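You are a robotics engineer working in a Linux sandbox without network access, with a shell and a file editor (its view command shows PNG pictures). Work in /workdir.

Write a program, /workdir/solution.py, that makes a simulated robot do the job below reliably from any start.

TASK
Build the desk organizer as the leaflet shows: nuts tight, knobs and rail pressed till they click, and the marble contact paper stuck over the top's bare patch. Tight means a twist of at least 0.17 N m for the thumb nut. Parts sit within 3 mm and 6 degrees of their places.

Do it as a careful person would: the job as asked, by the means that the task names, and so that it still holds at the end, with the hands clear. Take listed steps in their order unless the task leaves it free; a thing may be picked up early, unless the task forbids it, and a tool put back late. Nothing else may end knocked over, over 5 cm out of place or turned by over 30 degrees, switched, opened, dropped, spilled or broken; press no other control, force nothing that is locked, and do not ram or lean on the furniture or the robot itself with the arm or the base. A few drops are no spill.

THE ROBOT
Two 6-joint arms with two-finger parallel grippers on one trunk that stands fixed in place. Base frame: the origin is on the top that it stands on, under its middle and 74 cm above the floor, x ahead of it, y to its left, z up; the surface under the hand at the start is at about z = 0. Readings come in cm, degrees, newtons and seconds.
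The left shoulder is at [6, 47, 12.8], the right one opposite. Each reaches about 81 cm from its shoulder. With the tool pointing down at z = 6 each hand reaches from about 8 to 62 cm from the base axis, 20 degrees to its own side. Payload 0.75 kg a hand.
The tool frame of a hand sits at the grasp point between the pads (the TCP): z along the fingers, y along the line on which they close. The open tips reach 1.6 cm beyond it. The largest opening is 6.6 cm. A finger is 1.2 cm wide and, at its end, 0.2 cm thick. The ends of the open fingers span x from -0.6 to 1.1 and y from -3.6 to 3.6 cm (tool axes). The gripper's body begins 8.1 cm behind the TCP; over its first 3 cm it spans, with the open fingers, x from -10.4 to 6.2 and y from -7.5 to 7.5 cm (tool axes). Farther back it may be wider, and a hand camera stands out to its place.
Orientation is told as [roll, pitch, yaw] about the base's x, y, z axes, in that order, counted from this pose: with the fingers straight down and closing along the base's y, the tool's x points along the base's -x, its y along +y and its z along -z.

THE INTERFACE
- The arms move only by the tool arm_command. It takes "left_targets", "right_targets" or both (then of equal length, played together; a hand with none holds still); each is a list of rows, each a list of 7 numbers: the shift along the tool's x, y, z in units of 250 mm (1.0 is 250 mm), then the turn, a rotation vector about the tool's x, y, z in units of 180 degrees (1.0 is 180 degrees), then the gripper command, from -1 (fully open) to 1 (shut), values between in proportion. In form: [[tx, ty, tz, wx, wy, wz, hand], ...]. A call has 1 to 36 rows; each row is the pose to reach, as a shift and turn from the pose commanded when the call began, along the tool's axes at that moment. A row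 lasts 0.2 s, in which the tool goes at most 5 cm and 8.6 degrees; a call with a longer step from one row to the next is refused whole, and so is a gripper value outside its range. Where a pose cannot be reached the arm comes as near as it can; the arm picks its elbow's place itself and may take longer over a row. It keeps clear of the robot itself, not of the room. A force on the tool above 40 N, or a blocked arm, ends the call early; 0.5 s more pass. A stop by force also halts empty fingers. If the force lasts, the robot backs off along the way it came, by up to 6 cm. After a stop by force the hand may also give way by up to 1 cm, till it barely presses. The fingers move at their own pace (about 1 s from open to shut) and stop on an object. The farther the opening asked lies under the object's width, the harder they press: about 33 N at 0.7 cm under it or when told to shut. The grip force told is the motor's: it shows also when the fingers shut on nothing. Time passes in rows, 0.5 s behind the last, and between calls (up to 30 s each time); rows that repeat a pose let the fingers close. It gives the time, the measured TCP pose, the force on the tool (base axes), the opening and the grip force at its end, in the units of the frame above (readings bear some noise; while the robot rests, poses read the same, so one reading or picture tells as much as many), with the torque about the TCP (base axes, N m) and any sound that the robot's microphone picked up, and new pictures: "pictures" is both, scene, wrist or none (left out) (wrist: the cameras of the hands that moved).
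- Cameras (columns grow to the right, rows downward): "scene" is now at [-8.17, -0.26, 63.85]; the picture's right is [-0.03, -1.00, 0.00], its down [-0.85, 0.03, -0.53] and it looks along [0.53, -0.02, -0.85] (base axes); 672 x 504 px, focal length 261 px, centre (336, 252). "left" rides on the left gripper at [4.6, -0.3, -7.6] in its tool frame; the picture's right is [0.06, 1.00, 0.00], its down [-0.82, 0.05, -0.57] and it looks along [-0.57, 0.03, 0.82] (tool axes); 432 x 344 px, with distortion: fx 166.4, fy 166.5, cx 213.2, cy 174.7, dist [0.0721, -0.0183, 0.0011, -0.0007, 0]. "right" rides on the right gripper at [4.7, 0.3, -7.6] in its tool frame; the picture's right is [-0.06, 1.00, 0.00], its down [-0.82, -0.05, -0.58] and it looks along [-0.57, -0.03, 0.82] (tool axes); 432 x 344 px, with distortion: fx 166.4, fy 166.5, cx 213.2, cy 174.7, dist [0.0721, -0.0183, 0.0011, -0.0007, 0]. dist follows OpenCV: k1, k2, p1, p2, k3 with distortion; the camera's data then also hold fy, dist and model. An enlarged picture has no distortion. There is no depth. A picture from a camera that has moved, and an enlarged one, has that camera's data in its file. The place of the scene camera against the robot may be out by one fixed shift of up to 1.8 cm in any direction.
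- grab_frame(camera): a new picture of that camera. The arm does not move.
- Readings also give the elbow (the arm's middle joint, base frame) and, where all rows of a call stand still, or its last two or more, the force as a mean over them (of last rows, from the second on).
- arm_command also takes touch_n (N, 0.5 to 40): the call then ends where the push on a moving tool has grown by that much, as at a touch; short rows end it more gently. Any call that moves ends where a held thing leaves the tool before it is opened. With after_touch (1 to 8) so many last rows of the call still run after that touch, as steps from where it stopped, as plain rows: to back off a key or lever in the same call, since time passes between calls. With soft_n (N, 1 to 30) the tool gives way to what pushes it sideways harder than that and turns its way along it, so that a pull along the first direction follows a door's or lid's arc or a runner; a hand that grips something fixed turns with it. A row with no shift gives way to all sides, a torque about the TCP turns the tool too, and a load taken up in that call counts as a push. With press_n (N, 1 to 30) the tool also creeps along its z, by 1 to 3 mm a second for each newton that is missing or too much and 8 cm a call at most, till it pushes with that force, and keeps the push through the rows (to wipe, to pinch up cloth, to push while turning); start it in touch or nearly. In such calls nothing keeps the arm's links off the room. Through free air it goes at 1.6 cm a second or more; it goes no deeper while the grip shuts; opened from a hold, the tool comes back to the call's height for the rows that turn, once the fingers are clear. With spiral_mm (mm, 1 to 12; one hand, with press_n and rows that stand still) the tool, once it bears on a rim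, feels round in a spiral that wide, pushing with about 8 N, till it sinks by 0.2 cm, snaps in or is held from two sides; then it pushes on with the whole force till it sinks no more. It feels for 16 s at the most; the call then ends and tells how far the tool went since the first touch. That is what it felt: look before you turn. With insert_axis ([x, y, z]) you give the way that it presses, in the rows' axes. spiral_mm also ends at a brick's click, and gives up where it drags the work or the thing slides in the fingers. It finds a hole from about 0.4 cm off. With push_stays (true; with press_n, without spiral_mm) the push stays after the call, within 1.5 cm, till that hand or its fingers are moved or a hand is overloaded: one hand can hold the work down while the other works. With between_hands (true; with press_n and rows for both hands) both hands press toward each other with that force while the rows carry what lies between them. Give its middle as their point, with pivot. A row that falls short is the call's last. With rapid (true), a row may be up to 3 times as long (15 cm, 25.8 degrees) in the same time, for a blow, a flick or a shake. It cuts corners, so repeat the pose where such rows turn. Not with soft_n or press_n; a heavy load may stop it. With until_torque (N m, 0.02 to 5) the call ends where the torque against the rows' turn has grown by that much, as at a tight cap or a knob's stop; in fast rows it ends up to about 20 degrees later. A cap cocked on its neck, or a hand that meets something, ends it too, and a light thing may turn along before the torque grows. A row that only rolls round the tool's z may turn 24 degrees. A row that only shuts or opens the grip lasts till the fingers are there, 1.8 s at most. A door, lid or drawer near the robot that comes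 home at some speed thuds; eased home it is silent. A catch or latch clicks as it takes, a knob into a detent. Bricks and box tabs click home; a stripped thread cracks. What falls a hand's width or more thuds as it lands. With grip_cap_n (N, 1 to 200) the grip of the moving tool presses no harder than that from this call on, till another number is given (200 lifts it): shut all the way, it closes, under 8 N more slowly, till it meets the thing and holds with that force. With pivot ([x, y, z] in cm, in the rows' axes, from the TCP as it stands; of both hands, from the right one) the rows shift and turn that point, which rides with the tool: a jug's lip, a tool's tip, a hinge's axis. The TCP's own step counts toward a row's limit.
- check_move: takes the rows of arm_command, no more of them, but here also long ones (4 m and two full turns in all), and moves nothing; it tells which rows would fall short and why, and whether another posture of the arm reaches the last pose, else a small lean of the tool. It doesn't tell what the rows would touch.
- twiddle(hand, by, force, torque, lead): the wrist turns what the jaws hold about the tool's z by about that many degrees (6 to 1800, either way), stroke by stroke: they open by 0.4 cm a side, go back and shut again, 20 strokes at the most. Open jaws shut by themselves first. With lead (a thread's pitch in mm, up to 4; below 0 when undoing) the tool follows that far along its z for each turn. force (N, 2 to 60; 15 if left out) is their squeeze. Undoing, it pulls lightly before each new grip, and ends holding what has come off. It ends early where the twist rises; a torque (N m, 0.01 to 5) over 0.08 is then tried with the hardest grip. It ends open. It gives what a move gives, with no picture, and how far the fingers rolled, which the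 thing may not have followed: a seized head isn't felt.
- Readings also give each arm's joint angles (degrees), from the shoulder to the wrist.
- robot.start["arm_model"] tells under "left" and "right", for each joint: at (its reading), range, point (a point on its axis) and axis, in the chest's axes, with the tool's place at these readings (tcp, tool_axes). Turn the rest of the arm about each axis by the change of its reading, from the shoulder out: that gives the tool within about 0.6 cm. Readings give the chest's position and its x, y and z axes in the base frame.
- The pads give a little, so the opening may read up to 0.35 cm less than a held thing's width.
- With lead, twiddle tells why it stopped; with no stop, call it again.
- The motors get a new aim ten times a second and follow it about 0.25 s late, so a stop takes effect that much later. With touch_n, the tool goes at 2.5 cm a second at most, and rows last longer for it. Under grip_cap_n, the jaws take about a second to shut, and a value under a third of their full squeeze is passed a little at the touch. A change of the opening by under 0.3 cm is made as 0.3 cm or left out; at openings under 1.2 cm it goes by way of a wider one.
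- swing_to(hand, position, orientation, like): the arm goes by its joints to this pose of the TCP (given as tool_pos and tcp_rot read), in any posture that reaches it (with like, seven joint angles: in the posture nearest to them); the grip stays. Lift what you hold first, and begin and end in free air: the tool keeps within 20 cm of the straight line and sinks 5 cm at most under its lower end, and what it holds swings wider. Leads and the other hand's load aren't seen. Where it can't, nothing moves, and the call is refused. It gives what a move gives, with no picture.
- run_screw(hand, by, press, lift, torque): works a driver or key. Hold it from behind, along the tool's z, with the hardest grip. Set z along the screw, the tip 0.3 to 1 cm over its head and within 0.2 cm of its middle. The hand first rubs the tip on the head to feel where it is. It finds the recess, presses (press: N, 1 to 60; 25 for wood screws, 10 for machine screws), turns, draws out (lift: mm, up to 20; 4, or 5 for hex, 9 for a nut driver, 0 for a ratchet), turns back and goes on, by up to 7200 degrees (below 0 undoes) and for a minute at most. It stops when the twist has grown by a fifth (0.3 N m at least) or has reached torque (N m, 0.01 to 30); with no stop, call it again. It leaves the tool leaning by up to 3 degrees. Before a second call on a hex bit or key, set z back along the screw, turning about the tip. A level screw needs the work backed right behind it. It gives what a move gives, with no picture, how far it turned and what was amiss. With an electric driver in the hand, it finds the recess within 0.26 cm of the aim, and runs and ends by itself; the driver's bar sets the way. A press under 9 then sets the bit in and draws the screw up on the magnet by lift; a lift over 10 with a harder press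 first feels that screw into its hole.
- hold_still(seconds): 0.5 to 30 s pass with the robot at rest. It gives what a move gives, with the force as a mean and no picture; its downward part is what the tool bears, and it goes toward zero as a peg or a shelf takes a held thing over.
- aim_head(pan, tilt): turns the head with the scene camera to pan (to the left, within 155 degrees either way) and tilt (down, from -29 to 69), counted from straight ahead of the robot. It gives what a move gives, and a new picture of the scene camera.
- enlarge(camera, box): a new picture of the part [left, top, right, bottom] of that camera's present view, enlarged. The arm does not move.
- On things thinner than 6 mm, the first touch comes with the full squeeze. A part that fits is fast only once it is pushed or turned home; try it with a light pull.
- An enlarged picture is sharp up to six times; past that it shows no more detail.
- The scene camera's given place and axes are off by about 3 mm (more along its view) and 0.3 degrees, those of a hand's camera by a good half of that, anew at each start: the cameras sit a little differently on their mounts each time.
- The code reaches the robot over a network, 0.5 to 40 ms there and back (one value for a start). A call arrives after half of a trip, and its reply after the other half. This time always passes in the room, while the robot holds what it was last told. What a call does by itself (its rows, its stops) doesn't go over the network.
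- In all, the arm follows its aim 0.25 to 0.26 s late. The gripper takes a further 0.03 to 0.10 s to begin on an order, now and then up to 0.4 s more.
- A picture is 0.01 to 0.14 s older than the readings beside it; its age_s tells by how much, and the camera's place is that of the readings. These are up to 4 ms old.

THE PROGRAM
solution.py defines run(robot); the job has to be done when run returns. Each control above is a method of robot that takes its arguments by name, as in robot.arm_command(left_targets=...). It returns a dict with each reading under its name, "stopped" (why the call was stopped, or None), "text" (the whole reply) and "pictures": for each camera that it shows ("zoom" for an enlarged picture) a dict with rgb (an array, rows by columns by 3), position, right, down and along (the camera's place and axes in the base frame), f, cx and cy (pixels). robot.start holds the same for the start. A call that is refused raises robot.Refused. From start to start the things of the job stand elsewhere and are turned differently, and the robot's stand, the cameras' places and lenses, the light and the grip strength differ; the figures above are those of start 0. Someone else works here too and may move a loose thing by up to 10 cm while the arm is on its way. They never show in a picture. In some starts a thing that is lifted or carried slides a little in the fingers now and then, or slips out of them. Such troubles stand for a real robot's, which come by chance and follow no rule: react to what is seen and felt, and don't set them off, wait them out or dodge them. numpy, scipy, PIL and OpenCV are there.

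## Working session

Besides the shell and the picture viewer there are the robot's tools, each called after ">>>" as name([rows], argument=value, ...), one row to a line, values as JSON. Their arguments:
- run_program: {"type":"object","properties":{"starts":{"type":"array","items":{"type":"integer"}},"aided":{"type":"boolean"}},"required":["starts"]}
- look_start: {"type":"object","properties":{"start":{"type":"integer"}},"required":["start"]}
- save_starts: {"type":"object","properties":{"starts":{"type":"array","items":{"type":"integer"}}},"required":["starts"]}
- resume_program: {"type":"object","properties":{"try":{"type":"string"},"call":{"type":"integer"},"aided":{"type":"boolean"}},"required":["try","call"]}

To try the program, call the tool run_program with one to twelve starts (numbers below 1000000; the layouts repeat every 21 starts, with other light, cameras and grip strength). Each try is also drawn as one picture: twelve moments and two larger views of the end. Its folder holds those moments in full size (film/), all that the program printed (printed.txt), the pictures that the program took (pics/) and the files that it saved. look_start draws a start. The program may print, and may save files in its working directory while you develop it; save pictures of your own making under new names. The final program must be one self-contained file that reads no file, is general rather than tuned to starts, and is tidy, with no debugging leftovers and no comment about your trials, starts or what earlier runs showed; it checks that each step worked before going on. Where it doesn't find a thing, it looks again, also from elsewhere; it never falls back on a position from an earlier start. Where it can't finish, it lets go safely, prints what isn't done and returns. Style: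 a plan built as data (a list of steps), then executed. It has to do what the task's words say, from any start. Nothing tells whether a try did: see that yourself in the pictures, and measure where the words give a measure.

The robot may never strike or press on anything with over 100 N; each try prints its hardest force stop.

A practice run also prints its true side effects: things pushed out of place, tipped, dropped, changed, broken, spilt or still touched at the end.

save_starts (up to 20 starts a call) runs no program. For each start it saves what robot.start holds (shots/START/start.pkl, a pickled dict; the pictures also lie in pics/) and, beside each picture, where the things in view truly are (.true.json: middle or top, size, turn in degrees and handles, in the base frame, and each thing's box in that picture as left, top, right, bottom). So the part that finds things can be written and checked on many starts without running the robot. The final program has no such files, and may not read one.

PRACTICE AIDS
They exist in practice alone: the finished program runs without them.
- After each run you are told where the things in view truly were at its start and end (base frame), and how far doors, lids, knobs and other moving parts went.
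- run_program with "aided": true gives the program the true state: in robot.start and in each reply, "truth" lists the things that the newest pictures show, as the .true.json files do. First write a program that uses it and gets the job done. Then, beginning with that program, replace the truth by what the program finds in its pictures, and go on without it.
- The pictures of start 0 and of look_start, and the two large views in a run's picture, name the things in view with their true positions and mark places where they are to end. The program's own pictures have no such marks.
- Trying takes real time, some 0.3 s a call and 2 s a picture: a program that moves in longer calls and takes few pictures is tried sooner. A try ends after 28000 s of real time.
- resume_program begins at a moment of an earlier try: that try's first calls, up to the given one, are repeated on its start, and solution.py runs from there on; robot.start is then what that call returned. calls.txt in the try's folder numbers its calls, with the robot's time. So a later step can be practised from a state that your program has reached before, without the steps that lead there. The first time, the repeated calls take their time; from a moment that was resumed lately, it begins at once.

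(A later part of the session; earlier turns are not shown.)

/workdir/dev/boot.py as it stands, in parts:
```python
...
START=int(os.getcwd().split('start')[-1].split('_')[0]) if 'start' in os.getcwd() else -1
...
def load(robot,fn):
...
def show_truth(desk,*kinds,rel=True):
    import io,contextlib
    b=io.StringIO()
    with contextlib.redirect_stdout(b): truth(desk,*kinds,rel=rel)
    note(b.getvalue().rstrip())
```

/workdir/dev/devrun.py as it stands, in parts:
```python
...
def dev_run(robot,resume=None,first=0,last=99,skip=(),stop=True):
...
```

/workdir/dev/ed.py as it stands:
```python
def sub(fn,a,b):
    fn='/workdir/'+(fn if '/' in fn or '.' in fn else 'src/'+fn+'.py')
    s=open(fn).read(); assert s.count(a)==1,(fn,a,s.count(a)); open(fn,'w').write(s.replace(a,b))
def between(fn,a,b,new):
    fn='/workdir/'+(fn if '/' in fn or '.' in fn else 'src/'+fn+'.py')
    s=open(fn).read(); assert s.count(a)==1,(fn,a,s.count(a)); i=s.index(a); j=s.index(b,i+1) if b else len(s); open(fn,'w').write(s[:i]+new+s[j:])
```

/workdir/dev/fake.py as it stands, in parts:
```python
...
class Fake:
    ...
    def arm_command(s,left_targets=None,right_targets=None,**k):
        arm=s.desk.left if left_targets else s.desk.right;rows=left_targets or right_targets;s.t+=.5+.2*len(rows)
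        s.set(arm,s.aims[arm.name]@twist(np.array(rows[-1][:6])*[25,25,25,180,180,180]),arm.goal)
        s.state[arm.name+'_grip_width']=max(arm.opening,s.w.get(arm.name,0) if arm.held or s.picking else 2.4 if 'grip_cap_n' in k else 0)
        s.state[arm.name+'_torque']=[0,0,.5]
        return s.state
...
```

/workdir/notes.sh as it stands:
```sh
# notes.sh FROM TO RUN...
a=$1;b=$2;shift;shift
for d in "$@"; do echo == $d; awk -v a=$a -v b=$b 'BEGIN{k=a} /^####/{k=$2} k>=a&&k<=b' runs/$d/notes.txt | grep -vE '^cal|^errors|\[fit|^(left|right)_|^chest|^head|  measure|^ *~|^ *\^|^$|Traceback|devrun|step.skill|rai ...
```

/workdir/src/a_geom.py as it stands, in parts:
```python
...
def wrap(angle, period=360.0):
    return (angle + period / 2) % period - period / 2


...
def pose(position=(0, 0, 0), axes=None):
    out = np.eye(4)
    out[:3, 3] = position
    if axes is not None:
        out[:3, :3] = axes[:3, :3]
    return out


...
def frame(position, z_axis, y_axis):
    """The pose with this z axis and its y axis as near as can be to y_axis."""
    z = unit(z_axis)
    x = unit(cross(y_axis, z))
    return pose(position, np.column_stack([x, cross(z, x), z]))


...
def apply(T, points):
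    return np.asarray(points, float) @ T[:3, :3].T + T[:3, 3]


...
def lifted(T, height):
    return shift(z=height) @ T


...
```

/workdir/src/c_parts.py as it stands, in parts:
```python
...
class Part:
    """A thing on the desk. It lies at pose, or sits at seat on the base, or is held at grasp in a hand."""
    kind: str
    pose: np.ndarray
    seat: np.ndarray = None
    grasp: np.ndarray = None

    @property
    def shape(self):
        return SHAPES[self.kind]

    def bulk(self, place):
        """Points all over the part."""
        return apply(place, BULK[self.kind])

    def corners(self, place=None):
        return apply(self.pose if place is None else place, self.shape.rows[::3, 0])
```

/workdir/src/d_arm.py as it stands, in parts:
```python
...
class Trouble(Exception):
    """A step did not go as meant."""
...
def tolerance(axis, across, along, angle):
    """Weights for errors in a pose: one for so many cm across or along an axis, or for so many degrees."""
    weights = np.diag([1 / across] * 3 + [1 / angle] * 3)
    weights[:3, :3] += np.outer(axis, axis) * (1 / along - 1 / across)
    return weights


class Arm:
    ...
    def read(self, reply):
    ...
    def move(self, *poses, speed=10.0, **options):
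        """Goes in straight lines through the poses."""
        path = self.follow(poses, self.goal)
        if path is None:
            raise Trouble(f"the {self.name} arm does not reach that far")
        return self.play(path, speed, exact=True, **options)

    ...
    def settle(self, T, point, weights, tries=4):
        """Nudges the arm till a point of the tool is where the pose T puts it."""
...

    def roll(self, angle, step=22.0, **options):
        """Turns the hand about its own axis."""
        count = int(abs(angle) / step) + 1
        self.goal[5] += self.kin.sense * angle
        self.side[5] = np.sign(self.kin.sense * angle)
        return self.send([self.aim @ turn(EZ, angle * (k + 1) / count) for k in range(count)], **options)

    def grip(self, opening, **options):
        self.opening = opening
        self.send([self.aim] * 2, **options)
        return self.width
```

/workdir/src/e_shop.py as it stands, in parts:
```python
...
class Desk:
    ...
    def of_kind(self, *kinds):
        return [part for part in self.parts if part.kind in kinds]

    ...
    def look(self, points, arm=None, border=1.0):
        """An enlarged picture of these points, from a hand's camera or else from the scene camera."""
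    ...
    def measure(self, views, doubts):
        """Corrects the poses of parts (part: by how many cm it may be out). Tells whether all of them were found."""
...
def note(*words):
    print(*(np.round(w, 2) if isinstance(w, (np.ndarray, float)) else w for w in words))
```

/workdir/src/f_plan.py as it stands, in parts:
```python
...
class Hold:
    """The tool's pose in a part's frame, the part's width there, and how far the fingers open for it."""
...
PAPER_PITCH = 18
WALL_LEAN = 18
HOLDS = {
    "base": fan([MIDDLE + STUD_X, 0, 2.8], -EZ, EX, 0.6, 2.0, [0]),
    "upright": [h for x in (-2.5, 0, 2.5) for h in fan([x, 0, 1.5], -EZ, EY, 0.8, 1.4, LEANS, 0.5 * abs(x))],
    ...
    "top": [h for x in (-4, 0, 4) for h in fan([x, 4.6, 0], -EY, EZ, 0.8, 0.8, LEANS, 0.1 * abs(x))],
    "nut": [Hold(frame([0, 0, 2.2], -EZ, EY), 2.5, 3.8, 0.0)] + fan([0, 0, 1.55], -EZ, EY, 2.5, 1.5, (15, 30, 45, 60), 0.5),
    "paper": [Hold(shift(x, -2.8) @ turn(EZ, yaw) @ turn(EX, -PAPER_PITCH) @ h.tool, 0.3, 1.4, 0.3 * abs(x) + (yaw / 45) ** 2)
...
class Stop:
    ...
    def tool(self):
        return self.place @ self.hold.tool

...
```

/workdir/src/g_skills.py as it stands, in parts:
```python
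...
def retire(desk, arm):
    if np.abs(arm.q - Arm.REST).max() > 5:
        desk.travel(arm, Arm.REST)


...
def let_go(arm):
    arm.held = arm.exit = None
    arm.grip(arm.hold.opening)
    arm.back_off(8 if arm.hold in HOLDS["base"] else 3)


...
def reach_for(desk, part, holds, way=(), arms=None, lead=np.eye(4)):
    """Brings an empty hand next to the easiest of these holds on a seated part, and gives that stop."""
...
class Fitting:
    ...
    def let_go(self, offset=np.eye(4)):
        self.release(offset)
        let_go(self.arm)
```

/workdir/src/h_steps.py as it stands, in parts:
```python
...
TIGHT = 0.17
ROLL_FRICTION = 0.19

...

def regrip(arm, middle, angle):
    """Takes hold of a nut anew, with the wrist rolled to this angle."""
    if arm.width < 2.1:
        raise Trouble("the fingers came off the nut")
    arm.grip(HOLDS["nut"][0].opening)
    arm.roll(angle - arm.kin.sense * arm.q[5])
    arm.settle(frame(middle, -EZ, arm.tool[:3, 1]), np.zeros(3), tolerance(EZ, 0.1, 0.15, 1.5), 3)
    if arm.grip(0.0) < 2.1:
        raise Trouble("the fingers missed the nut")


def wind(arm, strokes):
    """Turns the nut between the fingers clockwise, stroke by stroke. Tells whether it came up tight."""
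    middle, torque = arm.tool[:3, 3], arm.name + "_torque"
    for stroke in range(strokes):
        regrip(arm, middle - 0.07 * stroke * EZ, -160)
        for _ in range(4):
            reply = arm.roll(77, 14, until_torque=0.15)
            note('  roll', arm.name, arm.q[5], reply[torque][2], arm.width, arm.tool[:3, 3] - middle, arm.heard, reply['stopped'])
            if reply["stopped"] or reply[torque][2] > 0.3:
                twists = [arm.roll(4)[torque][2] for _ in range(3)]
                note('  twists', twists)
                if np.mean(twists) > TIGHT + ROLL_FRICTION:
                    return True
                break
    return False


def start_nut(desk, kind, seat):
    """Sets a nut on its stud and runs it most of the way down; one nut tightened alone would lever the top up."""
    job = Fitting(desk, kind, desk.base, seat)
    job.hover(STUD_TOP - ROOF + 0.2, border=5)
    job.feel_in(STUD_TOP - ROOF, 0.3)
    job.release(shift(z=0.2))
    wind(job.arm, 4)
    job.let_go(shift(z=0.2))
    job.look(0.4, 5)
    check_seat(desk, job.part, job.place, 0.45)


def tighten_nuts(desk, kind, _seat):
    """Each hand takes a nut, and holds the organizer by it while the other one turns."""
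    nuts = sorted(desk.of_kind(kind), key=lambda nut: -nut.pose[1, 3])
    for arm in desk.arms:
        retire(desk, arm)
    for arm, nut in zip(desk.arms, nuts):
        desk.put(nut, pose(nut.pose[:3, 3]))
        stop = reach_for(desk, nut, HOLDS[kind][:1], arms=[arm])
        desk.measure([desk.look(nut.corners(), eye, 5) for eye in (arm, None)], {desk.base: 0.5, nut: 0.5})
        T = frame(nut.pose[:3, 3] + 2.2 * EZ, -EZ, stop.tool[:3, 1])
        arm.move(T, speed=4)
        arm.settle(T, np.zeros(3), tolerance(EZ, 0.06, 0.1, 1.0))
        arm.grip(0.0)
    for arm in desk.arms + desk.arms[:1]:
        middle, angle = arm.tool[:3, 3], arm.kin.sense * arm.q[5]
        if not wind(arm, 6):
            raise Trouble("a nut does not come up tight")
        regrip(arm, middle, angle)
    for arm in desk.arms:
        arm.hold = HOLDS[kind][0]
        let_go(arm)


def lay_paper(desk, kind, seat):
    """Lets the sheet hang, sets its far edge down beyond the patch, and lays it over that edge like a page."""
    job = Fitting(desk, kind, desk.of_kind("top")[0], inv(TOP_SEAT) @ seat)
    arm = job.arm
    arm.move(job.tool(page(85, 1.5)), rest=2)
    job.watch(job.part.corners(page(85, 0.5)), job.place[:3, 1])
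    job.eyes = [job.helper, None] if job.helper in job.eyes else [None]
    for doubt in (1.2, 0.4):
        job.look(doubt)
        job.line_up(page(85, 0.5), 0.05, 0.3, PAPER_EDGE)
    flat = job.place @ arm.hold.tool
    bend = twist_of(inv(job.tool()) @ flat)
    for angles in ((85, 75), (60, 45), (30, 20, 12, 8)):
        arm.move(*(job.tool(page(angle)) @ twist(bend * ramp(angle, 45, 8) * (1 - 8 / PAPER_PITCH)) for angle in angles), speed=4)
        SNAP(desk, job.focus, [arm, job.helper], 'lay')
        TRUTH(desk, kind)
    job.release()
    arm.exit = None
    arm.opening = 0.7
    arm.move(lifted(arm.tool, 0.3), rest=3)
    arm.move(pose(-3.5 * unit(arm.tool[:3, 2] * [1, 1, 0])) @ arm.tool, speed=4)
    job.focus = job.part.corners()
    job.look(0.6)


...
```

View /workdir/m.png

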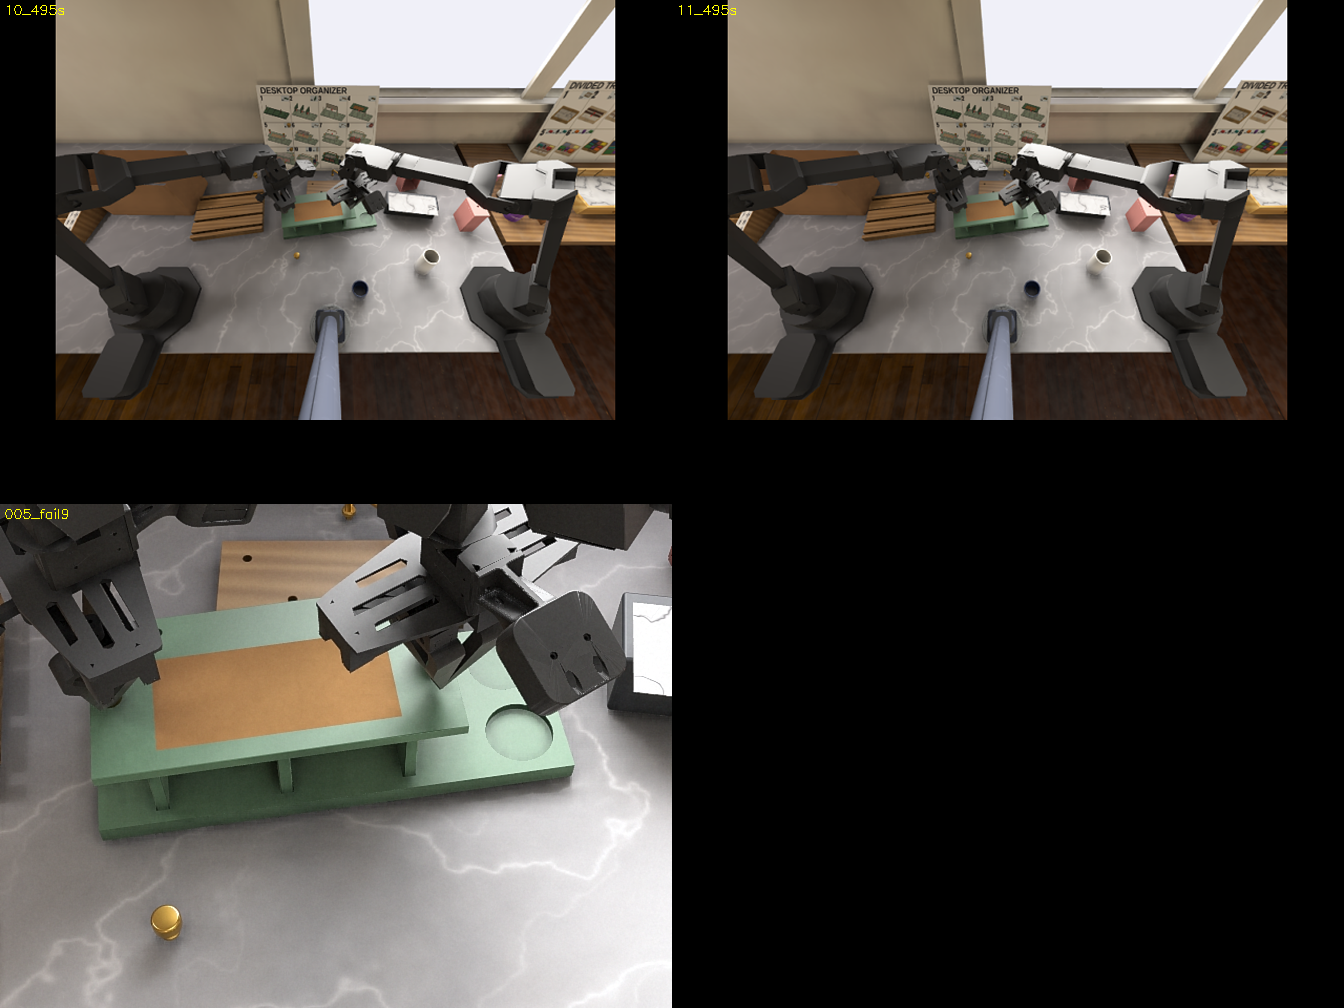

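```bash
cd /workdir/dev; cat > /tmp/e.py <<'E'
from ed import *
between('h_steps','def wind(','def start_nut','''def wind(arm, strokes):
    """Turns the nut between the fingers clockwise, stroke by stroke. Tells whether it came up tight."""
    middle, torque = arm.tool[:3, 3], arm.name + "_torque"
    for stroke in range(strokes):
        regrip(arm, middle - 0.07 * stroke * EZ, -160)
        while arm.kin.sense * arm.q[5] < 130:
            twist_now = arm.roll(31)[torque][2]
            if twist_now > 0.3:
                twists = [arm.roll(3)[torque][2] for _ in range(3)]
                note('  twists', arm.name, stroke, arm.q[5], twist_now, twists, arm.width, arm.tool[:3, 3] - middle, arm.heard)
                if np.mean(twists) > TIGHT + ROLL_FRICTION:
                    return True
    return False


''')
E
PYTHONPATH=. python3 /tmp/e.py; cd ..; cat > solution.py <<'E'
import sys;sys.path.insert(0,'/workdir/dev')
from devrun import *
def run(robot):
    dev_run(robot,f'/workdir/runs/019_start{START}/s9.pkl',9,9)
    desk=load(robot,'end.pkl');L,R=desk.arms
    L.move(lifted(L.tool,4));R.move(lifted(R.tool,4))
    print(L.tool[:3,3],R.tool[:3,3])
    r=L.roll(60,10,until_torque=0.02);print(r['stopped'])
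    if not r['stopped']: r=L.move(lifted(L.tool,3),touch_n=0.5);print(r['stopped'])
    print(L.tool[:3,3],R.tool[:3,3])
    r=robot.hold_still(seconds=2);L.read(r);R.read(r)
    print(L.tool[:3,3],R.tool[:3,3])
E
```

```text
(no output)
```

>>> resume_program(try="019_start0", call=315, aided=true)

```text
start 0: the program crashed; ended at 503 s after 80 calls; force stops 0; side effects: org nut1 is still touched; picture: runs/022_start0/film.png
truly, at the start (base frame, cm): organizer base middle [32.0, 0.7, 4.2], turned -87.0 degrees; short upright middle [27.4, 40.1, 3.6], turned -81.0 degrees; short upright middle [29.4, 27.7, 3.6], turned -81.0 degrees; short upright middle [32.9, 34.6, 3.6], turned -81.0 degrees; back panel middle [37.5, 35.4, 3.6], turned -81.0 degrees; top panel middle [42.0, 36.1, 6.6], turned -81.0 degrees; little drawer middle [48.3, -28.7, 4.9], turned 103.0 degrees; little drawer middle [32.0, -45.2, 4.9], turned -179.0 degrees; tall cup middle [16.0, -27.1, 4.5], turned -104.0 degrees; short cup middle [8.9, -7.8, 2.3], turned -84.0 degrees; marble contact paper middle [35.8, -26.8, 6.0], turned -98.0 degrees; thumb nut middle [22.2, -8.1, 1.1], turned 173.0 degrees; thumb nut middle [63.0, -26.9, 1.1], turned 103.0 degrees; drawer knob middle [53.0, 30.0, 1.3], turned 25.0 degrees; drawer knob middle [19.3, 10.4, 1.3], turned 72.0 degrees; brass rail middle [49.3, -5.3, 2.1], turned 46.0 degrees
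truly, at the end (base frame, cm): organizer base middle [34.3, 0.8, 4.2], turned -80.0 degrees; short upright middle [34.7, -3.8, 3.8], turned -170.0 degrees; short upright middle [31.8, 11.9, 3.8], turned -169.0 degrees; short upright middle [33.3, 4.0, 3.8], turned 11.0 degrees; top panel middle [33.7, 4.1, 7.1], turned -80.0 degrees; little drawer middle [48.3, -28.7, 4.9], turned 103.0 degrees; little drawer middle [32.0, -45.2, 4.9], turned -179.0 degrees; tall cup middle [16.0, -27.1, 4.5], turned -104.0 degrees; short cup middle [8.9, -7.8, 2.3], turned -84.0 degrees; marble contact paper middle [35.8, -26.8, 6.0], turned -98.0 degrees; thumb nut middle [31.8, 14.1, 8.4], turned 20.0 degrees; thumb nut middle [35.5, -5.9, 8.7], turned -171.0 degrees; drawer knob middle [19.3, 10.4, 1.3], turned 72.0 degrees; brass rail middle [49.3, -5.3, 2.1], turned 46.0 degrees; fittings block middle [46.6, 0.3, 0.9], turned -90.0 degrees; panel stand middle [35.1, 35.0, 1.2], turned -81.0 degrees
9 tighten the nuts FAILED Trouble('the fingers missed the nut') call 393
Traceback (most recent call last):
  File "solution.py", line 5, in run
    desk=load(robot,'end.pkl');L,R=desk.arms
  File "/workdir/dev/boot.py", line 40, in load
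    n,desk=pickle.load(open(fn,'rb'));r=Proxy(robot,n)
                       ~~~~^^^^^^^^^
FileNotFoundError: [Errno 2] No such file or directory: 'end.pkl'
```

```bash
cd /workdir; sh notes.sh 9 9 022_start0; cd dev; (python3 fake.py -v 0 2>&1 | tail -40 | cut -c1-200)
```

```text
== 022_start0
#### 9 tighten the nuts call 315 t 0
reach nut left .22 [51.63 15.63 94.33 -.35 71.07 -7.17] []
reach nut right .25 [55.3 26.23 77.04 4.89 75.65 8.19] []
 twists left 3 88.74 .32 [.37, .39, .48] 2.35 [-.03 .05 -.33] 
 File "/workdir/src/h_steps.py", line 191, in tighten_nuts
 if not wind(arm, 6):
 File "/workdir/src/h_steps.py", line 153, in wind
 regrip(arm, middle - .07 * stroke * EZ, -160)
 File "/workdir/src/h_steps.py", line 146, in regrip
d_arm.Trouble: the fingers missed the nut
 TRUE nut [-13.53 -.15 8.4] yaw 100 tilt 0 [7.4, 9.5]
 TRUE nut [6.81 .02 8.7] yaw -91 tilt 0 [7.6, 9.7]
leg paper True right 9.6 0.4 [ 57.5   7.4 160.7  38.5 -62.4 -97.8] [  82.5   27.8  106.5 -106.1   48.9   43.7] ['tall cup']
park tall cup [ 11. -21.] [ 11. -21.]
leg paper True right 9.6 0.4 [ 57.5   7.4 160.7  38.5 -62.4 -97.8] [  82.5   27.8  106.5 -106.1   48.9   43.7] ['tall cup']
park tall cup [ 11. -21.] [ 11. -21.]
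leg paper True right 9.6 0.4 [ 57.5   7.4 160.7  38.5 -62.4 -97.8] [  82.5   27.8  106.5 -106.1   48.9   43.7] ['tall cup']
park tall cup [ 11. -21.] [ 11. -21.]
leg paper True right 9.6 0.4 [ 57.5   7.4 160.7  38.5 -62.4 -97.8] [  82.5   27.8  106.5 -106.1   48.9   43.7] ['tall cup']
park tall cup [ 11. -21.] [ 11. -21.]
leg paper True right 9.6 0.4 [ 57.5   7.4 160.7  38.5 -62.4 -97.8] [  82.5   27.8  106.5 -106.1   48.9   43.7] ['tall cup']
park tall cup [ 11. -21.] [ 11. -21.]
leg paper True right 9.6 0.4 [ 57.5   7.4 160.7  38.5 -62.4 -97.8] [  82.5   27.8  106.5 -106.1   48.9   43.7] ['tall cup']
park tall cup [ 11. -21.] [ 11. -21.]
leg paper True right 9.6 0.4 [ 57.5   7.4 160.7  38.5 -62.4 -97.8] [  82.5   27.8  106.5 -106.1   48.9   43.7] ['tall cup']
park tall cup [ 11. -21.] [ 11. -21.]
reach top left 0.3 [60.  31.2 71.1 -0.  77.7  3. ] []
leg rail True right 0.5 0.4 [43.5 35.8 77.2  2.1 37.1 -3.8] [ 53.1  34.8  65.5  22.3  57.8 -48.2] []
leg drawer True right 4.9 0.1 [-42.8  25.6 133.6  62.8  99.9 -71.5] [ 73.   36.7  68.2   5.8  61.  -22.1] ['knob']
park knob [19.3 10.4] [18.5 25.5]
leg drawer True right 0.9 0.1 [-42.8  25.6 133.6  62.8  99.9 -71.5] [ 73.   36.7  68.2   5.8  61.  -22.1] []
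reach drawer right 2.4 [ 82.9  44.4  54.5 -20.1  78.2  -6.5] []
reach drawer left 1.1 [ 87.4  26.3 106.8 -58.3  64.2  35.8] []
leg drawer False right 4.3 0.0 [ 23.8  23.2  82.7   0.   74.1 -79.2] [76.5 27.7 75.4  0.  77.  56.5] []
leg drawer True left 1.1 0.0 [ 81.9  23.6 139.1  12.4 -73.1  86.3] [ 72.3  33.1  73.4  -0.   73.5 -14.7] []
reach drawer left 2.4 [ 81.5  30.9  78.8 -21.3  69.7   1.8] []
reach drawer right 1.1 [ 87.2  34.6  91.2 -58.   64.   26.2] []
leg knob True left 2.2 0.4 [ 68.8  13.3 120.2 -10.8  75.1 -15.8] [ 88.4  25.5 114.8 -75.5  63.8 152.3] []
reach top right 0.4 [64.5 45.  47.8 -0.4 72.1 91.5] []
leg knob True left 2.4 1.0 [ 3.3 44.6 71.8 43.1 82.4 59.9] [ 84.3  42.9  71.5 -46.3  81.6  94.9] []
reach top right 0.0 [60.7 42.  52.   0.  85.9 -2.3] []
leg tall cup True right 0.0 0.0 [ 79.1  -9.7 129.7   0.   60.    4.1] [50.1 23.9 82.4  0.  73.7  2.1] []
leg short cup True right 1.1 0.1 [ 84.3   8.7 118.5   4.9  38.3 -15.2] [ 57.   12.3 110.8  -3.5  42.1  11.2] []
0 <32,1,-87:14> 
   !!start the left nut: Trouble('the fingers missed the nut')
 
   !!start the right nut: Trouble('no nut is in sight and within reach')
 
   !!tighten the nuts: Trouble('the nut is out of reach')
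 papeR10 PARK:tall cup papeR10 PARK:tall cup papeR10 PARK:tall cup papeR10 PARK:tall cup papeR10 PARK:tall cup papeR10 PARK:tall cup papeR10 PARK:tall cup papeR10 PARK:tall cup 
   !!lay the paper over the patch: Trouble('the paper cannot be brought into a good hold')
 drawR5 PARK:knob draw*R4 sim 635 cpu 20
```

```bash
cd /workdir; cat > solution.py <<'E'
import sys;sys.path.insert(0,'/workdir/dev')
from devrun import *
real=Arm.send
def send(s,aims,**k):
    r=real(s,aims,**k)
    if s.robot.n>380:
        n=s.robot.n
        tr=s.robot.grab_frame(camera='scene')['truth'];B=[t for t in tr if t['name']=='organizer base'][0]
        print(n,s.name,len(aims),*[(np.round(a.tool[:3,3],2).tolist(),round(a.q[5]),a.width,r[a.name+'_torque'][2]) for a in sorted((s,s.partner),key=lambda a:a.name)],B['centre'][:2],B['yaw'])
    return r
Arm.send=send
def run(robot):
    dev_run(robot,f'/workdir/runs/019_start{START}/s9.pkl',9,9)
E
```

```text
(no output)
```

>>> resume_program(try="019_start0", call=315, aided=true)

```text
start 0: the program ran to its end; ended at 538 s after 164 calls; force stops 0; side effects: none; picture: runs/023_start0/film.png
truly, at the start (base frame, cm): organizer base middle [32.0, 0.7, 4.2], turned -87.0 degrees; short upright middle [27.4, 40.1, 3.6], turned -81.0 degrees; short upright middle [29.4, 27.7, 3.6], turned -81.0 degrees; short upright middle [32.9, 34.6, 3.6], turned -81.0 degrees; back panel middle [37.5, 35.4, 3.6], turned -81.0 degrees; top panel middle [42.0, 36.1, 6.6], turned -81.0 degrees; little drawer middle [48.3, -28.7, 4.9], turned 103.0 degrees; little drawer middle [32.0, -45.2, 4.9], turned -179.0 degrees; tall cup middle [16.0, -27.1, 4.5], turned -104.0 degrees; short cup middle [8.9, -7.8, 2.3], turned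 -84.0 degrees; marble contact paper middle [35.8, -26.8, 6.0], turned -98.0 degrees; thumb nut middle [22.2, -8.1, 1.1], turned 173.0 degrees; thumb nut middle [63.0, -26.9, 1.1], turned 103.0 degrees; drawer knob middle [53.0, 30.0, 1.3], turned 25.0 degrees; drawer knob middle [19.3, 10.4, 1.3], turned 72.0 degrees; brass rail middle [49.3, -5.3, 2.1], turned 46.0 degrees
truly, at the end (base frame, cm): organizer base middle [31.8, 0.1, 4.2], turned -91.0 degrees; short upright middle [31.3, -4.5, 3.8], turned 179.0 degrees; short upright middle [31.4, 11.5, 3.8], turned 180.0 degrees; short upright middle [31.4, 3.5, 3.8], turned 0.0 degrees; top panel middle [31.8, 3.5, 7.1], turned -90.0 degrees; little drawer middle [48.3, -28.7, 4.9], turned 103.0 degrees; little drawer middle [32.0, -45.2, 4.9], turned -179.0 degrees; tall cup middle [16.0, -27.1, 4.5], turned -104.0 degrees; short cup middle [8.9, -7.8, 2.3], turned -84.0 degrees; marble contact paper middle [35.8, -26.8, 6.0], turned -98.0 degrees; thumb nut middle [31.9, 13.7, 8.4], turned 5.0 degrees; thumb nut middle [31.7, -6.7, 8.6], turned 98.0 degrees; drawer knob middle [53.0, 30.0, 1.3], turned 25.0 degrees; drawer knob middle [19.3, 10.4, 1.3], turned 72.0 degrees; brass rail middle [49.3, -5.3, 2.1], turned 46.0 degrees; fittings block middle [46.6, 0.3, 0.9], turned -90.0 degrees
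([32.14, 13.41, 10.13], -6, 3.75, 0.06) ([32.37, -6.55, 9.84], 6, 2.35, -0.11) [31.8, 0.1] -91.0
435 left 8 ([32.1, 13.32, 10.14], 159, 3.75, -0.11) ([32.37, -6.55, 9.84], 6, 2.35, -0.12) [31.8, 0.1] -91.0
437 left 2 ([32.13, 13.34, 10.14], 159, 2.35, 0.0) ([32.37, -6.55, 9.84], 6, 2.35, -0.08) [31.8, 0.1] -91.0
439 left 2 ([32.15, 13.42, 10.15], 130, 2.35, 0.32) ([32.37, -6.55, 9.84], 6, 2.35, -0.06) [31.8, 0.1] -91.0
441 left 1 ([32.16, 13.37, 10.14], 126, 2.35, 0.29) ([32.36, -6.56, 9.84], 6, 2.35, -0.1) [31.8, 0.1] -91.0
443 left 1 ([32.16, 13.37, 10.15], 124, 2.35, 0.38) ([32.37, -6.56, 9.84], 6, 2.35, -0.02) [31.8, 0.1] -91.0
445 left 1 ([32.18, 13.4, 10.15], 120, 2.35, 0.4) ([32.37, -6.56, 9.84], 6, 2.35, -0.04) [31.8, 0.1] -91.0
447 left 2 ([32.3, 13.47, 10.15], 90, 2.38, 0.3) ([32.36, -6.55, 9.84], 6, 2.35, -0.07) [31.8, 0.1] -91.0
449 left 2 ([32.31, 13.36, 10.17], 59, 2.35, 0.37) ([32.35, -6.54, 9.84], 6, 2.35, -0.09) [31.7, 0.1] -91.0
451 left 1 ([32.28, 13.35, 10.15], 56, 2.35, 0.36) ([32.35, -6.54, 9.84], 6, 2.35, -0.08) [31.7, 0.1] -91.0
453 left 1 ([32.27, 13.33, 10.16], 52, 2.35, 0.3) ([32.35, -6.54, 9.84], 6, 2.35, -0.07) [31.7, 0.1] -91.0
455 left 1 ([32.28, 13.33, 10.15], 50, 2.35, 0.42) ([32.35, -6.54, 9.84], 6, 2.35, -0.07) [31.7, 0.1] -91.0
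457 left 2 ([32.09, 13.34, 10.16], 18, 2.35, 0.36) ([32.35, -6.54, 9.84], 6, 2.35, -0.08) [31.7, 0.1] -91.0
459 left 1 ([32.09, 13.34, 10.16], 16, 2.35, 0.35) ([32.35, -6.54, 9.84], 6, 2.35, -0.08) [31.7, 0.1] -91.0
461 left 1 ([32.09, 13.34, 10.16], 13, 2.35, 0.37) ([32.35, -6.54, 9.84], 6, 2.35, -0.05) [31.7, 0.1] -91.0
463 left 1 ([32.09, 13.34, 10.16], 10, 2.35, 0.45) ([32.35, -6.54, 9.84], 6, 2.35, -0.09) [31.7, 0.1] -91.0
465 left 2 ([32.12, 13.36, 10.16], 9, 3.75, 0.14) ([32.36, -6.54, 9.84], 6, 2.35, -0.02) [31.7, 0.1] -91.0
467 left 1 ([32.09, 13.42, 10.18], -6, 3.75, 0.07) ([32.36, -6.54, 9.84], 6, 2.35, -0.03) [31.7, 0.1] -91.0
469 left 2 ([32.13, 13.3, 10.19], -6, 2.35, 0.13) ([32.36, -6.54, 9.84], 6, 2.35, -0.07) [31.8, 0.1] -91.0
471 left 2 ([32.15, 13.31, 10.19], -6, 3.75, -0.03) ([32.36, -6.54, 9.84], 6, 2.35, -0.08) [31.8, 0.1] -91.0
473 left 3 ([32.11, 13.4, 13.15], -6, 3.75, 0.04) ([32.36, -6.54, 9.84], 6, 2.35, -0.04) [31.8, 0.1] -91.0
475 right 2 ([32.11, 13.39, 13.19], -6, 3.75, 0.08) ([32.56, -6.56, 9.83], 6, 3.85, -0.08) [31.8, 0.1] -91.0
477 right 3 ([32.12, 13.38, 13.23], -6, 3.75, 0.09) ([32.64, -6.71, 12.74], 6, 3.85, -0.12) [31.8, 0.1] -91.0
saved end call 479 t 537.7
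```

```bash
cd /workdir; head -28 runs/023_start0/printed.txt; grep -n 'twists' runs/023_start0/notes.txt
```

```text
381 left 2 ([31.98, 13.46, 9.71], 89, 3.75, 0.07) ([32.57, -6.77, 9.69], 9, 2.35, 0.05) [32.2, 0.4] -88.0
383 left 5 ([31.94, 13.5, 9.71], -6, 3.75, 0.07) ([32.57, -6.77, 9.69], 9, 2.35, 0.09) [32.2, 0.4] -88.0
385 left 2 ([31.94, 13.56, 9.71], -7, 3.75, 0.09) ([32.57, -6.77, 9.69], 9, 2.35, 0.03) [32.2, 0.4] -88.0
387 left 2 ([31.89, 13.68, 9.77], -7, 3.75, -0.08) ([32.57, -6.77, 9.69], 9, 2.35, 0.05) [32.2, 0.4] -88.0
389 left 2 ([32.01, 13.49, 10.08], -6, 3.75, -0.13) ([32.57, -6.77, 9.69], 9, 2.35, 0.06) [32.2, 0.4] -88.0
391 left 2 ([32.06, 13.51, 10.08], -6, 2.35, -0.04) ([32.57, -6.77, 9.69], 9, 2.35, 0.03) [32.2, 0.4] -88.0
393 right 2 ([32.06, 13.51, 10.08], -6, 2.35, -0.07) ([32.59, -6.73, 9.54], 9, 3.85, 0.06) [32.2, 0.4] -88.0
395 right 8 ([31.48, 13.14, 10.1], -7, 2.35, -0.18) ([32.83, -7.12, 9.36], -159, 3.88, -0.12) [33.0, -0.1] -83.0
397 right 2 ([31.48, 13.15, 10.1], -7, 2.35, -0.12) ([32.88, -7.09, 9.54], -160, 3.9, -0.16) [33.0, -0.1] -83.0
399 right 2 ([31.5, 13.17, 10.1], -7, 2.35, -0.16) ([32.86, -7.04, 9.59], -160, 3.9, 0.04) [33.0, 0.0] -83.0
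401 right 2 ([31.53, 13.19, 10.11], -7, 2.35, -0.11) ([32.87, -7.02, 9.66], -160, 3.9, 0.04) [33.0, 0.0] -83.0
403 right 2 ([31.89, 13.59, 10.12], -7, 2.35, -0.13) ([33.16, -7.26, 9.68], -160, 2.35, 0.01) [33.1, 0.4] -84.0
405 right 2 ([31.9, 13.57, 10.12], -7, 2.35, -0.12) ([32.71, -6.87, 9.69], -129, 2.35, 0.12) [32.9, 0.3] -85.0
407 right 2 ([31.91, 13.46, 10.13], -7, 2.35, -0.2) ([32.27, -6.53, 9.68], -97, 2.35, 0.16) [32.5, 0.2] -87.0
409 right 2 ([31.89, 13.42, 10.12], -7, 2.35, -0.19) ([32.06, -6.27, 9.66], -67, 2.35, 0.15) [32.1, 0.1] -88.0
411 right 2 ([31.87, 13.42, 10.12], -7, 2.35, -0.06) ([31.9, -6.16, 9.67], -36, 2.35, 0.25) [31.7, 0.1] -90.0
413 right 2 ([33.0, 14.22, 10.11], -5, 2.35, 0.69) ([30.35, -5.2, 9.64], -5, 2.35, 0.42) [30.7, 1.1] -99.0
415 right 1 ([33.01, 14.2, 10.12], -5, 2.35, 0.63) ([30.36, -5.25, 9.65], -2, 2.35, 0.49) [30.7, 1.0] -99.0
417 right 1 ([33.02, 14.2, 10.12], -5, 2.35, 0.6) ([30.36, -5.28, 9.65], 1, 2.35, 0.45) [30.7, 1.0] -99.0
419 right 1 ([33.03, 14.19, 10.12], -5, 2.35, 0.62) ([30.36, -5.29, 9.65], 4, 2.35, 0.48) [30.7, 1.0] -99.0
421 right 2 ([33.05, 14.2, 10.11], -5, 2.35, 0.54) ([30.31, -5.24, 9.67], 4, 3.85, 0.47) [30.7, 1.1] -99.0
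423 right 1 ([33.1, 14.22, 10.12], -5, 2.35, 0.65) ([30.34, -5.26, 9.68], 8, 3.85, 0.41) [30.7, 1.1] -99.0
425 right 2 ([32.13, 13.41, 10.13], -6, 2.35, 0.24) ([33.0, -6.93, 9.78], 8, 3.88, -0.16) [31.8, 0.1] -91.0
427 right 2 ([32.13, 13.41, 10.13], -6, 2.35, 0.19) ([32.98, -6.9, 9.81], 7, 3.88, -0.13) [31.8, 0.1] -91.0
429 right 2 ([32.13, 13.41, 10.13], -6, 2.35, 0.18) ([32.94, -6.9, 9.81], 6, 3.85, -0.08) [31.8, 0.1] -91.0
431 right 2 ([32.12, 13.39, 10.13], -6, 2.35, 0.19) ([32.37, -6.55, 9.84], 6, 2.35, -0.15) [31.8, 0.1] -91.0
433 left 2 ([32.14, 13.41, 10.13], -6, 3.75, 0.06) ([32.37, -6.55, 9.84], 6, 2.35, -0.11) [31.8, 0.1] -91.0
435 left 8 ([32.1, 13.32, 10.14], 159, 3.75, -0.11) ([32.37, -6.55, 9.84], 6, 2.35, -0.12) [31.8, 0.1] -91.0
12:  twists left 3 90.21 0.33 [0.43, 0.48, 0.46] 2.35 [-0.04  0.04 -0.2 ] 
13:  twists right 0 3.78 0.42 [0.49, 0.45, 0.48] 2.35 [-2.21  1.48 -0.04] 
14:  twists left 0 120.41 0.32 [0.29, 0.38, 0.4] 2.35 [0.06 0.01 0.02] 
15:  twists left 0 49.7 0.37 [0.36, 0.3, 0.42] 2.35 [ 0.16 -0.06  0.02] 
16:  twists left 0 9.75 0.36 [0.35, 0.37, 0.45] 2.35 [-0.03 -0.05  0.03] 
```

```bash
cd /workdir/dev; cat > /tmp/e.py <<'E'
from ed import *
between('h_steps','def regrip(','def start_nut','''def regrip(arm, middle, angle):
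    """Takes hold of a nut anew, with the wrist rolled to this angle."""
    if arm.width < 2.1:
        raise Trouble("the fingers came off the nut")
    arm.grip(NUT_HOLD.opening)
    arm.roll(angle - arm.rolled)
    arm.settle(frame(middle, -EZ, arm.tool[:3, 1]), np.zeros(3), tolerance(EZ, 0.1, 0.15, 1.5), 3)
    if arm.grip(0.0) < 2.1:
        raise Trouble("the fingers missed the nut")


def wind(arm, middle, strokes):
    """Turns the nut between the fingers clockwise, stroke by stroke. Tells whether it came up tight."""
    torque, free = arm.name + "_torque", [ROLL_FRICTION] * 5
    for stroke in range(strokes):
        regrip(arm, middle - 0.06 * stroke * EZ, -160)
        while arm.rolled < 130:
            now = arm.roll(31)[torque][2]
            if now < np.median(free) + 0.13:
                free.append(now)
                continue
            twists = [arm.roll(3)[torque][2] for _ in range(4)]
            note('  twists', arm.name, stroke, arm.q[5], np.median(free), now, twists, arm.width, arm.tool[:3, 3] - middle, arm.heard)
            if np.mean(twists[1:]) > np.median(free) + 1.3 * TIGHT:
                return True
    return False


''')
sub('h_steps','wind(job.arm, 4)','wind(job.arm, job.arm.tool[:3, 3], 4)')
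between('h_steps','def tighten_nuts','def lay_paper','''def tighten_nuts(desk, kind, _seat):
    """Each hand takes a nut. While one turns, the other holds the organizer, with its long side turned away."""
    nuts, angles = sorted(desk.of_kind(kind), key=lambda nut: -nut.pose[1, 3]), {}
    for arm in desk.arms:
        retire(desk, arm)
    for arm, nut, other in zip(desk.arms, nuts, nuts[::-1]):
        desk.put(nut, pose(nut.pose[:3, 3]))
        reach_for(desk, nut, [NUT_HOLD], arms=[arm])
        desk.measure([desk.look(nut.corners(), eye, 5) for eye in (arm, None)], {desk.base: 0.5, nut: 0.5})
        x, y, _ = apply(inv(arm.tool), other.pose[:3, 3])
        arm.hold, angles[arm] = NUT_HOLD, np.clip(wrap(arm.rolled + np.degrees(np.arctan2(y, x))), -155, 155)
        arm.roll(angles[arm] - arm.rolled)
        T = frame(apply(nut.pose, NUT_HOLD.tool[:3, 3]), -EZ, arm.tool[:3, 1])
        arm.exit = lifted(T, 3)
        arm.move(T, speed=4)
        arm.settle(T, np.zeros(3), tolerance(EZ, 0.06, 0.1, 1.0))
        arm.grip(0.0)
    for arm in desk.arms + desk.arms[:1]:
        middle = np.append(arm.tool[:2, 3], ROOF + NUT_HOLD.tool[2, 3])
        if not wind(arm, middle + 0.1 * EZ, 7):
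            raise Trouble("a nut does not come up tight")
        regrip(arm, middle, angles[arm])
    for arm, nut in zip(desk.arms, nuts):
        nut.seat[2, 3] = ROOF
        let_go(arm)


''')
sub('h_steps','ROLL_FRICTION = 0.19','ROLL_FRICTION = 0.13')
sub('d_arm','    def roll(self,','''    @property
    def rolled(self):
        return self.kin.sense * self.q[5]

    def roll(self,''')
sub('f_plan','[Hold(frame([0, 0, 2.2], -EZ, EY), 2.5, 3.8, 0.0)] + fan','[NUT_HOLD] + fan')
sub('f_plan','WALL_LEAN = 18\n','WALL_LEAN = 18\nNUT_HOLD = Hold(frame([0, 0, 2.2], -EZ, EY), 2.5, 3.8, 0.0)\n')
sub('dev/fake.py',"2.4 if 'grip_cap_n' in k else 0)","2.4 if any(f.name in('regrip','tighten_nuts','wind') for f in traceback.extract_stack()) else 0)")
sub('dev/fake.py',"s.state[arm.name+'_torque']=[0,0,.5]","s.state[arm.name+'_torque']=[0,0,.5 if any(f.name=='tighten_nuts' for f in traceback.extract_stack()) else .1]")
E
PYTHONPATH=. python3 /tmp/e.py; cd ..; cat > solution.py <<'E'
import sys;sys.path.insert(0,'/workdir/dev')
from devrun import *
def run(robot):
    dev_run(robot,f'/workdir/runs/019_start{START}/s9.pkl',9,9)
    desk=load(robot,'end.pkl');L,R=desk.arms
    show_truth(desk,'top','back','upright')
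    L.move(lifted(L.tool,4));R.move(lifted(R.tool,4))
    print(L.tool[:3,3],R.tool[:3,3])
    r=L.move(lifted(L.tool,3),touch_n=0.5);print(r['stopped'])
    print(L.tool[:3,3],R.tool[:3,3])
    r=robot.hold_still(seconds=2);L.read(r);R.read(r)
    print(L.tool[:3,3],R.tool[:3,3])
E
```

```text
(no output)
```

>>> resume_program(try="019_start0", call=315, aided=true)

```text
start 0: the program crashed; ended at 579 s after 156 calls; force stops 0; side effects: org nut2 is still touched; picture: runs/024_start0/film.png
truly, at the start (base frame, cm): organizer base middle [32.0, 0.7, 4.2], turned -87.0 degrees; short upright middle [27.4, 40.1, 3.6], turned -81.0 degrees; short upright middle [29.4, 27.7, 3.6], turned -81.0 degrees; short upright middle [32.9, 34.6, 3.6], turned -81.0 degrees; back panel middle [37.5, 35.4, 3.6], turned -81.0 degrees; top panel middle [42.0, 36.1, 6.6], turned -81.0 degrees; little drawer middle [48.3, -28.7, 4.9], turned 103.0 degrees; little drawer middle [32.0, -45.2, 4.9], turned -179.0 degrees; tall cup middle [16.0, -27.1, 4.5], turned -104.0 degrees; short cup middle [8.9, -7.8, 2.3], turned -84.0 degrees; marble contact paper middle [35.8, -26.8, 6.0], turned -98.0 degrees; thumb nut middle [22.2, -8.1, 1.1], turned 173.0 degrees; thumb nut middle [63.0, -26.9, 1.1], turned 103.0 degrees; drawer knob middle [53.0, 30.0, 1.3], turned 25.0 degrees; drawer knob middle [19.3, 10.4, 1.3], turned 72.0 degrees; brass rail middle [49.3, -5.3, 2.1], turned 46.0 degrees
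truly, at the end (base frame, cm): organizer base middle [32.4, 0.8, 4.2], turned -90.0 degrees; short upright middle [32.0, -3.8, 3.8], turned 180.0 degrees; short upright middle [32.0, 12.2, 3.8], turned -180.0 degrees; short upright middle [32.0, 4.3, 3.8], turned 0.0 degrees; back panel middle [37.3, 4.2, 3.8], turned -90.0 degrees; top panel middle [32.5, 4.2, 7.0], turned -90.0 degrees; little drawer middle [48.3, -28.7, 4.9], turned 103.0 degrees; little drawer middle [32.0, -45.2, 4.9], turned -179.0 degrees; tall cup middle [16.0, -27.1, 4.5], turned -104.0 degrees; short cup middle [8.9, -7.8, 2.3], turned -84.0 degrees; marble contact paper middle [35.8, -26.8, 6.0], turned -98.0 degrees; thumb nut middle [32.5, 14.4, 8.4], turned 5.0 degrees; thumb nut middle [32.4, -6.0, 8.4], turned 23.0 degrees; drawer knob middle [19.3, 10.4, 1.3], turned 72.0 degrees; brass rail middle [49.3, -5.3, 2.1], turned 46.0 degrees; fittings block middle [46.6, 0.3, 0.9], turned -90.0 degrees
9 tighten the nuts FAILED Trouble('the fingers came off the nut') call 469
Traceback (most recent call last):
  File "solution.py", line 5, in run
    desk=load(robot,'end.pkl');L,R=desk.arms
  File "/workdir/dev/boot.py", line 40, in load
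    n,desk=pickle.load(open(fn,'rb'));r=Proxy(robot,n)
                       ~~~~^^^^^^^^^
FileNotFoundError: [Errno 2] No such file or directory: 'end.pkl'
```

```bash
cd /workdir; sh notes.sh 9 9 024_start0
```

```text
== 024_start0
#### 9 tighten the nuts call 315 t 0
reach nut left .22 [51.63 15.63 94.33 -.35 71.07 -7.17] []
reach nut right .26 [55.32 26.16 77.16 4.89 75.6 -6.79] []
 twists left 3 86.18 .12 .38 [.36, .42, .41, .48] 2.35 [.05 .01 -.11] 
 twists right 2 6.32 .16 .34 [.28, .3, .3, .31] 2.35 [-.12 -.21 -.2] 
 twists right 2 49.46 .16 .33 [.33, .34, .33, .32] 2.35 [-.13 -.13 -.2] 
 twists right 2 92.58 .16 .37 [.42, .41, .37, .4] 2.35 [-.09 -.04 -.2] 
 twists left 0 116.88 .13 .28 [.35, .22, .32, -.06] .0 [-.68 -1.05 .05] 
 File "/workdir/src/h_steps.py", line 197, in tighten_nuts
 if not wind(arm, middle + .1 * EZ, 7):
 File "/workdir/src/h_steps.py", line 153, in wind
 regrip(arm, middle - .06 * stroke * EZ, -160)
 File "/workdir/src/h_steps.py", line 141, in regrip
d_arm.Trouble: the fingers came off the nut
 TRUE nut [-13.6 .1 8.4] yaw 95 tilt 0 [7.4, 9.5]
 TRUE nut [6.8 . 8.4] yaw 113 tilt 0 [7.4, 9.5]
```

```bash
cd /workdir/dev; cat > /tmp/e.py <<'E'
from ed import *
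sub('h_steps','for arm in desk.arms + desk.arms[:1]:','for arm in desk.arms:')
E
PYTHONPATH=. python3 /tmp/e.py; cd ..; cat > solution.py <<'E'
import sys;sys.path.insert(0,'/workdir/dev')
from devrun import *
real=Arm.roll
def roll(s,a,*b,**k):
    r=real(s,a,*b,**k)
    if r[s.name+'_torque'][2]>0.2:
        tr=s.robot.grab_frame(camera=s.name)['truth'];B=[t for t in tr if t['name']=='top panel'][0]
        print(s.name,round(s.rolled),r[s.name+'_torque'][2],[(t['yaw']-B['yaw'],t['foot_top_z'][0]) for t in tr if t['name']=='thumb nut' and norm(t['centre']-s.tool[:3,3])<5],B['tilt'])
    return r
Arm.roll=roll
def run(robot):
    dev_run(robot,f'/workdir/runs/019_start{START}/s9.pkl',9,9)
    desk=load(robot,'end.pkl');L,R=desk.arms
    show_truth(desk,'top','back','upright')
    L.move(lifted(L.tool,4));R.move(lifted(R.tool,4))
    print(L.tool[:3,3],R.tool[:3,3])
    r=L.move(lifted(L.tool,3),touch_n=0.5);print(r['stopped'])
    print(L.tool[:3,3],R.tool[:3,3])
    r=robot.hold_still(seconds=2);L.read(r);R.read(r)
    print(L.tool[:3,3],R.tool[:3,3])
E
```

```text
(no output)
```

>>> resume_program(try="019_start0", call=315, aided=true)

```text
start 0: the program ran to its end; ended at 567 s after 174 calls; force stops 0; side effects: none; picture: runs/025_start0/film.png
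truly, at the start (base frame, cm): organizer base middle [32.0, 0.7, 4.2], turned -87.0 degrees; short upright middle [27.4, 40.1, 3.6], turned -81.0 degrees; short upright middle [29.4, 27.7, 3.6], turned -81.0 degrees; short upright middle [32.9, 34.6, 3.6], turned -81.0 degrees; back panel middle [37.5, 35.4, 3.6], turned -81.0 degrees; top panel middle [42.0, 36.1, 6.6], turned -81.0 degrees; little drawer middle [48.3, -28.7, 4.9], turned 103.0 degrees; little drawer middle [32.0, -45.2, 4.9], turned -179.0 degrees; tall cup middle [16.0, -27.1, 4.5], turned -104.0 degrees; short cup middle [8.9, -7.8, 2.3], turned -84.0 degrees; marble contact paper middle [35.8, -26.8, 6.0], turned -98.0 degrees; thumb nut middle [22.2, -8.1, 1.1], turned 173.0 degrees; thumb nut middle [63.0, -26.9, 1.1], turned 103.0 degrees; drawer knob middle [53.0, 30.0, 1.3], turned 25.0 degrees; drawer knob middle [19.3, 10.4, 1.3], turned 72.0 degrees; brass rail middle [49.3, -5.3, 2.1], turned 46.0 degrees
truly, at the end (base frame, cm): organizer base middle [32.1, 0.5, 4.2], turned -88.0 degrees; short upright middle [31.8, -4.1, 3.8], turned -178.0 degrees; short upright middle [31.3, 11.9, 3.8], turned -178.0 degrees; short upright middle [31.5, 3.9, 3.8], turned 2.0 degrees; back panel middle [36.9, 4.0, 3.8], turned -88.0 degrees; top panel middle [32.0, 3.9, 7.0], turned -88.0 degrees; little drawer middle [48.3, -28.7, 4.9], turned 103.0 degrees; little drawer middle [32.0, -45.2, 4.9], turned -179.0 degrees; tall cup middle [16.0, -27.1, 4.5], turned -104.0 degrees; short cup middle [8.9, -7.8, 2.3], turned -84.0 degrees; marble contact paper middle [35.8, -26.8, 6.0], turned -98.0 degrees; thumb nut middle [31.6, 14.1, 8.4], turned 7.0 degrees; thumb nut middle [32.3, -6.3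, 8.4], turned 1.0 degrees; drawer knob middle [53.0, 30.0, 1.3], turned 25.0 degrees; drawer knob middle [19.3, 10.4, 1.3], turned 72.0 degrees; brass rail middle [49.3, -5.3, 2.1], turned 46.0 degrees
left -99 0.36 [(104.0, 7.4)] 1
left -95 0.36 [(101.0, 7.4)] 1
left -93 0.39 [(99.0, 7.4)] 1
left -90 0.46 [(97.0, 7.4)] 1
left -87 0.45 [(95.0, 7.4)] 1
right -99 0.21 [(196.0, 7.6)] 1
right -68 0.22 [(165.0, 7.6)] 1
right 87 0.23 [(62.0, 7.5)] 0
right 119 0.26 [(32.0, 7.5)] 0
right 150 0.21 [(1.0, 7.4)] 0
right -99 0.25 [(-60.0, 7.4)] 0
right -68 0.26 [(-91.0, 7.4)] 0
right -37 0.31 [(239.0, 7.4)] 0
right -34 0.33 [(236.0, 7.4)] 0
right -31 0.33 [(233.0, 7.4)] 0
right -28 0.32 [(230.0, 7.4)] 0
right -25 0.35 [(227.0, 7.4)] 0
right 6 0.29 [(197.0, 7.4)] 0
right 37 0.34 [(167.0, 7.4)] 0
right 40 0.29 [(164.0, 7.4)] 0
right 43 0.31 [(161.0, 7.4)] 0
right 46 0.31 [(158.0, 7.4)] 0
right 49 0.32 [(155.0, 7.4)] 0
right 80 0.43 [(125.0, 7.4)] 0
right 83 0.41 [(122.0, 7.4)] 0
right 86 0.37 [(119.0, 7.4)] 0
right 89 0.42 [(116.0, 7.4)] 0
right 92 0.36 [(113.0, 7.4)] 0
right 123 0.43 [(89.0, 7.4)] 0
right 126 0.39 [(89.0, 7.4)] 0
right 129 0.39 [(89.0, 7.4)] 0
right 132 0.48 [(89.0, 7.4)] 0
right 135 0.53 [(89.0, 7.4)] 0
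saved end call 484 t 560.3
[31.649 13.892 16.715] [32.673 -6.587 16.51 ]
None
[31.535 14.054 19.647] [32.693 -6.595 16.592]
[31.565 14.024 19.727] [32.712 -6.575 16.668]
```

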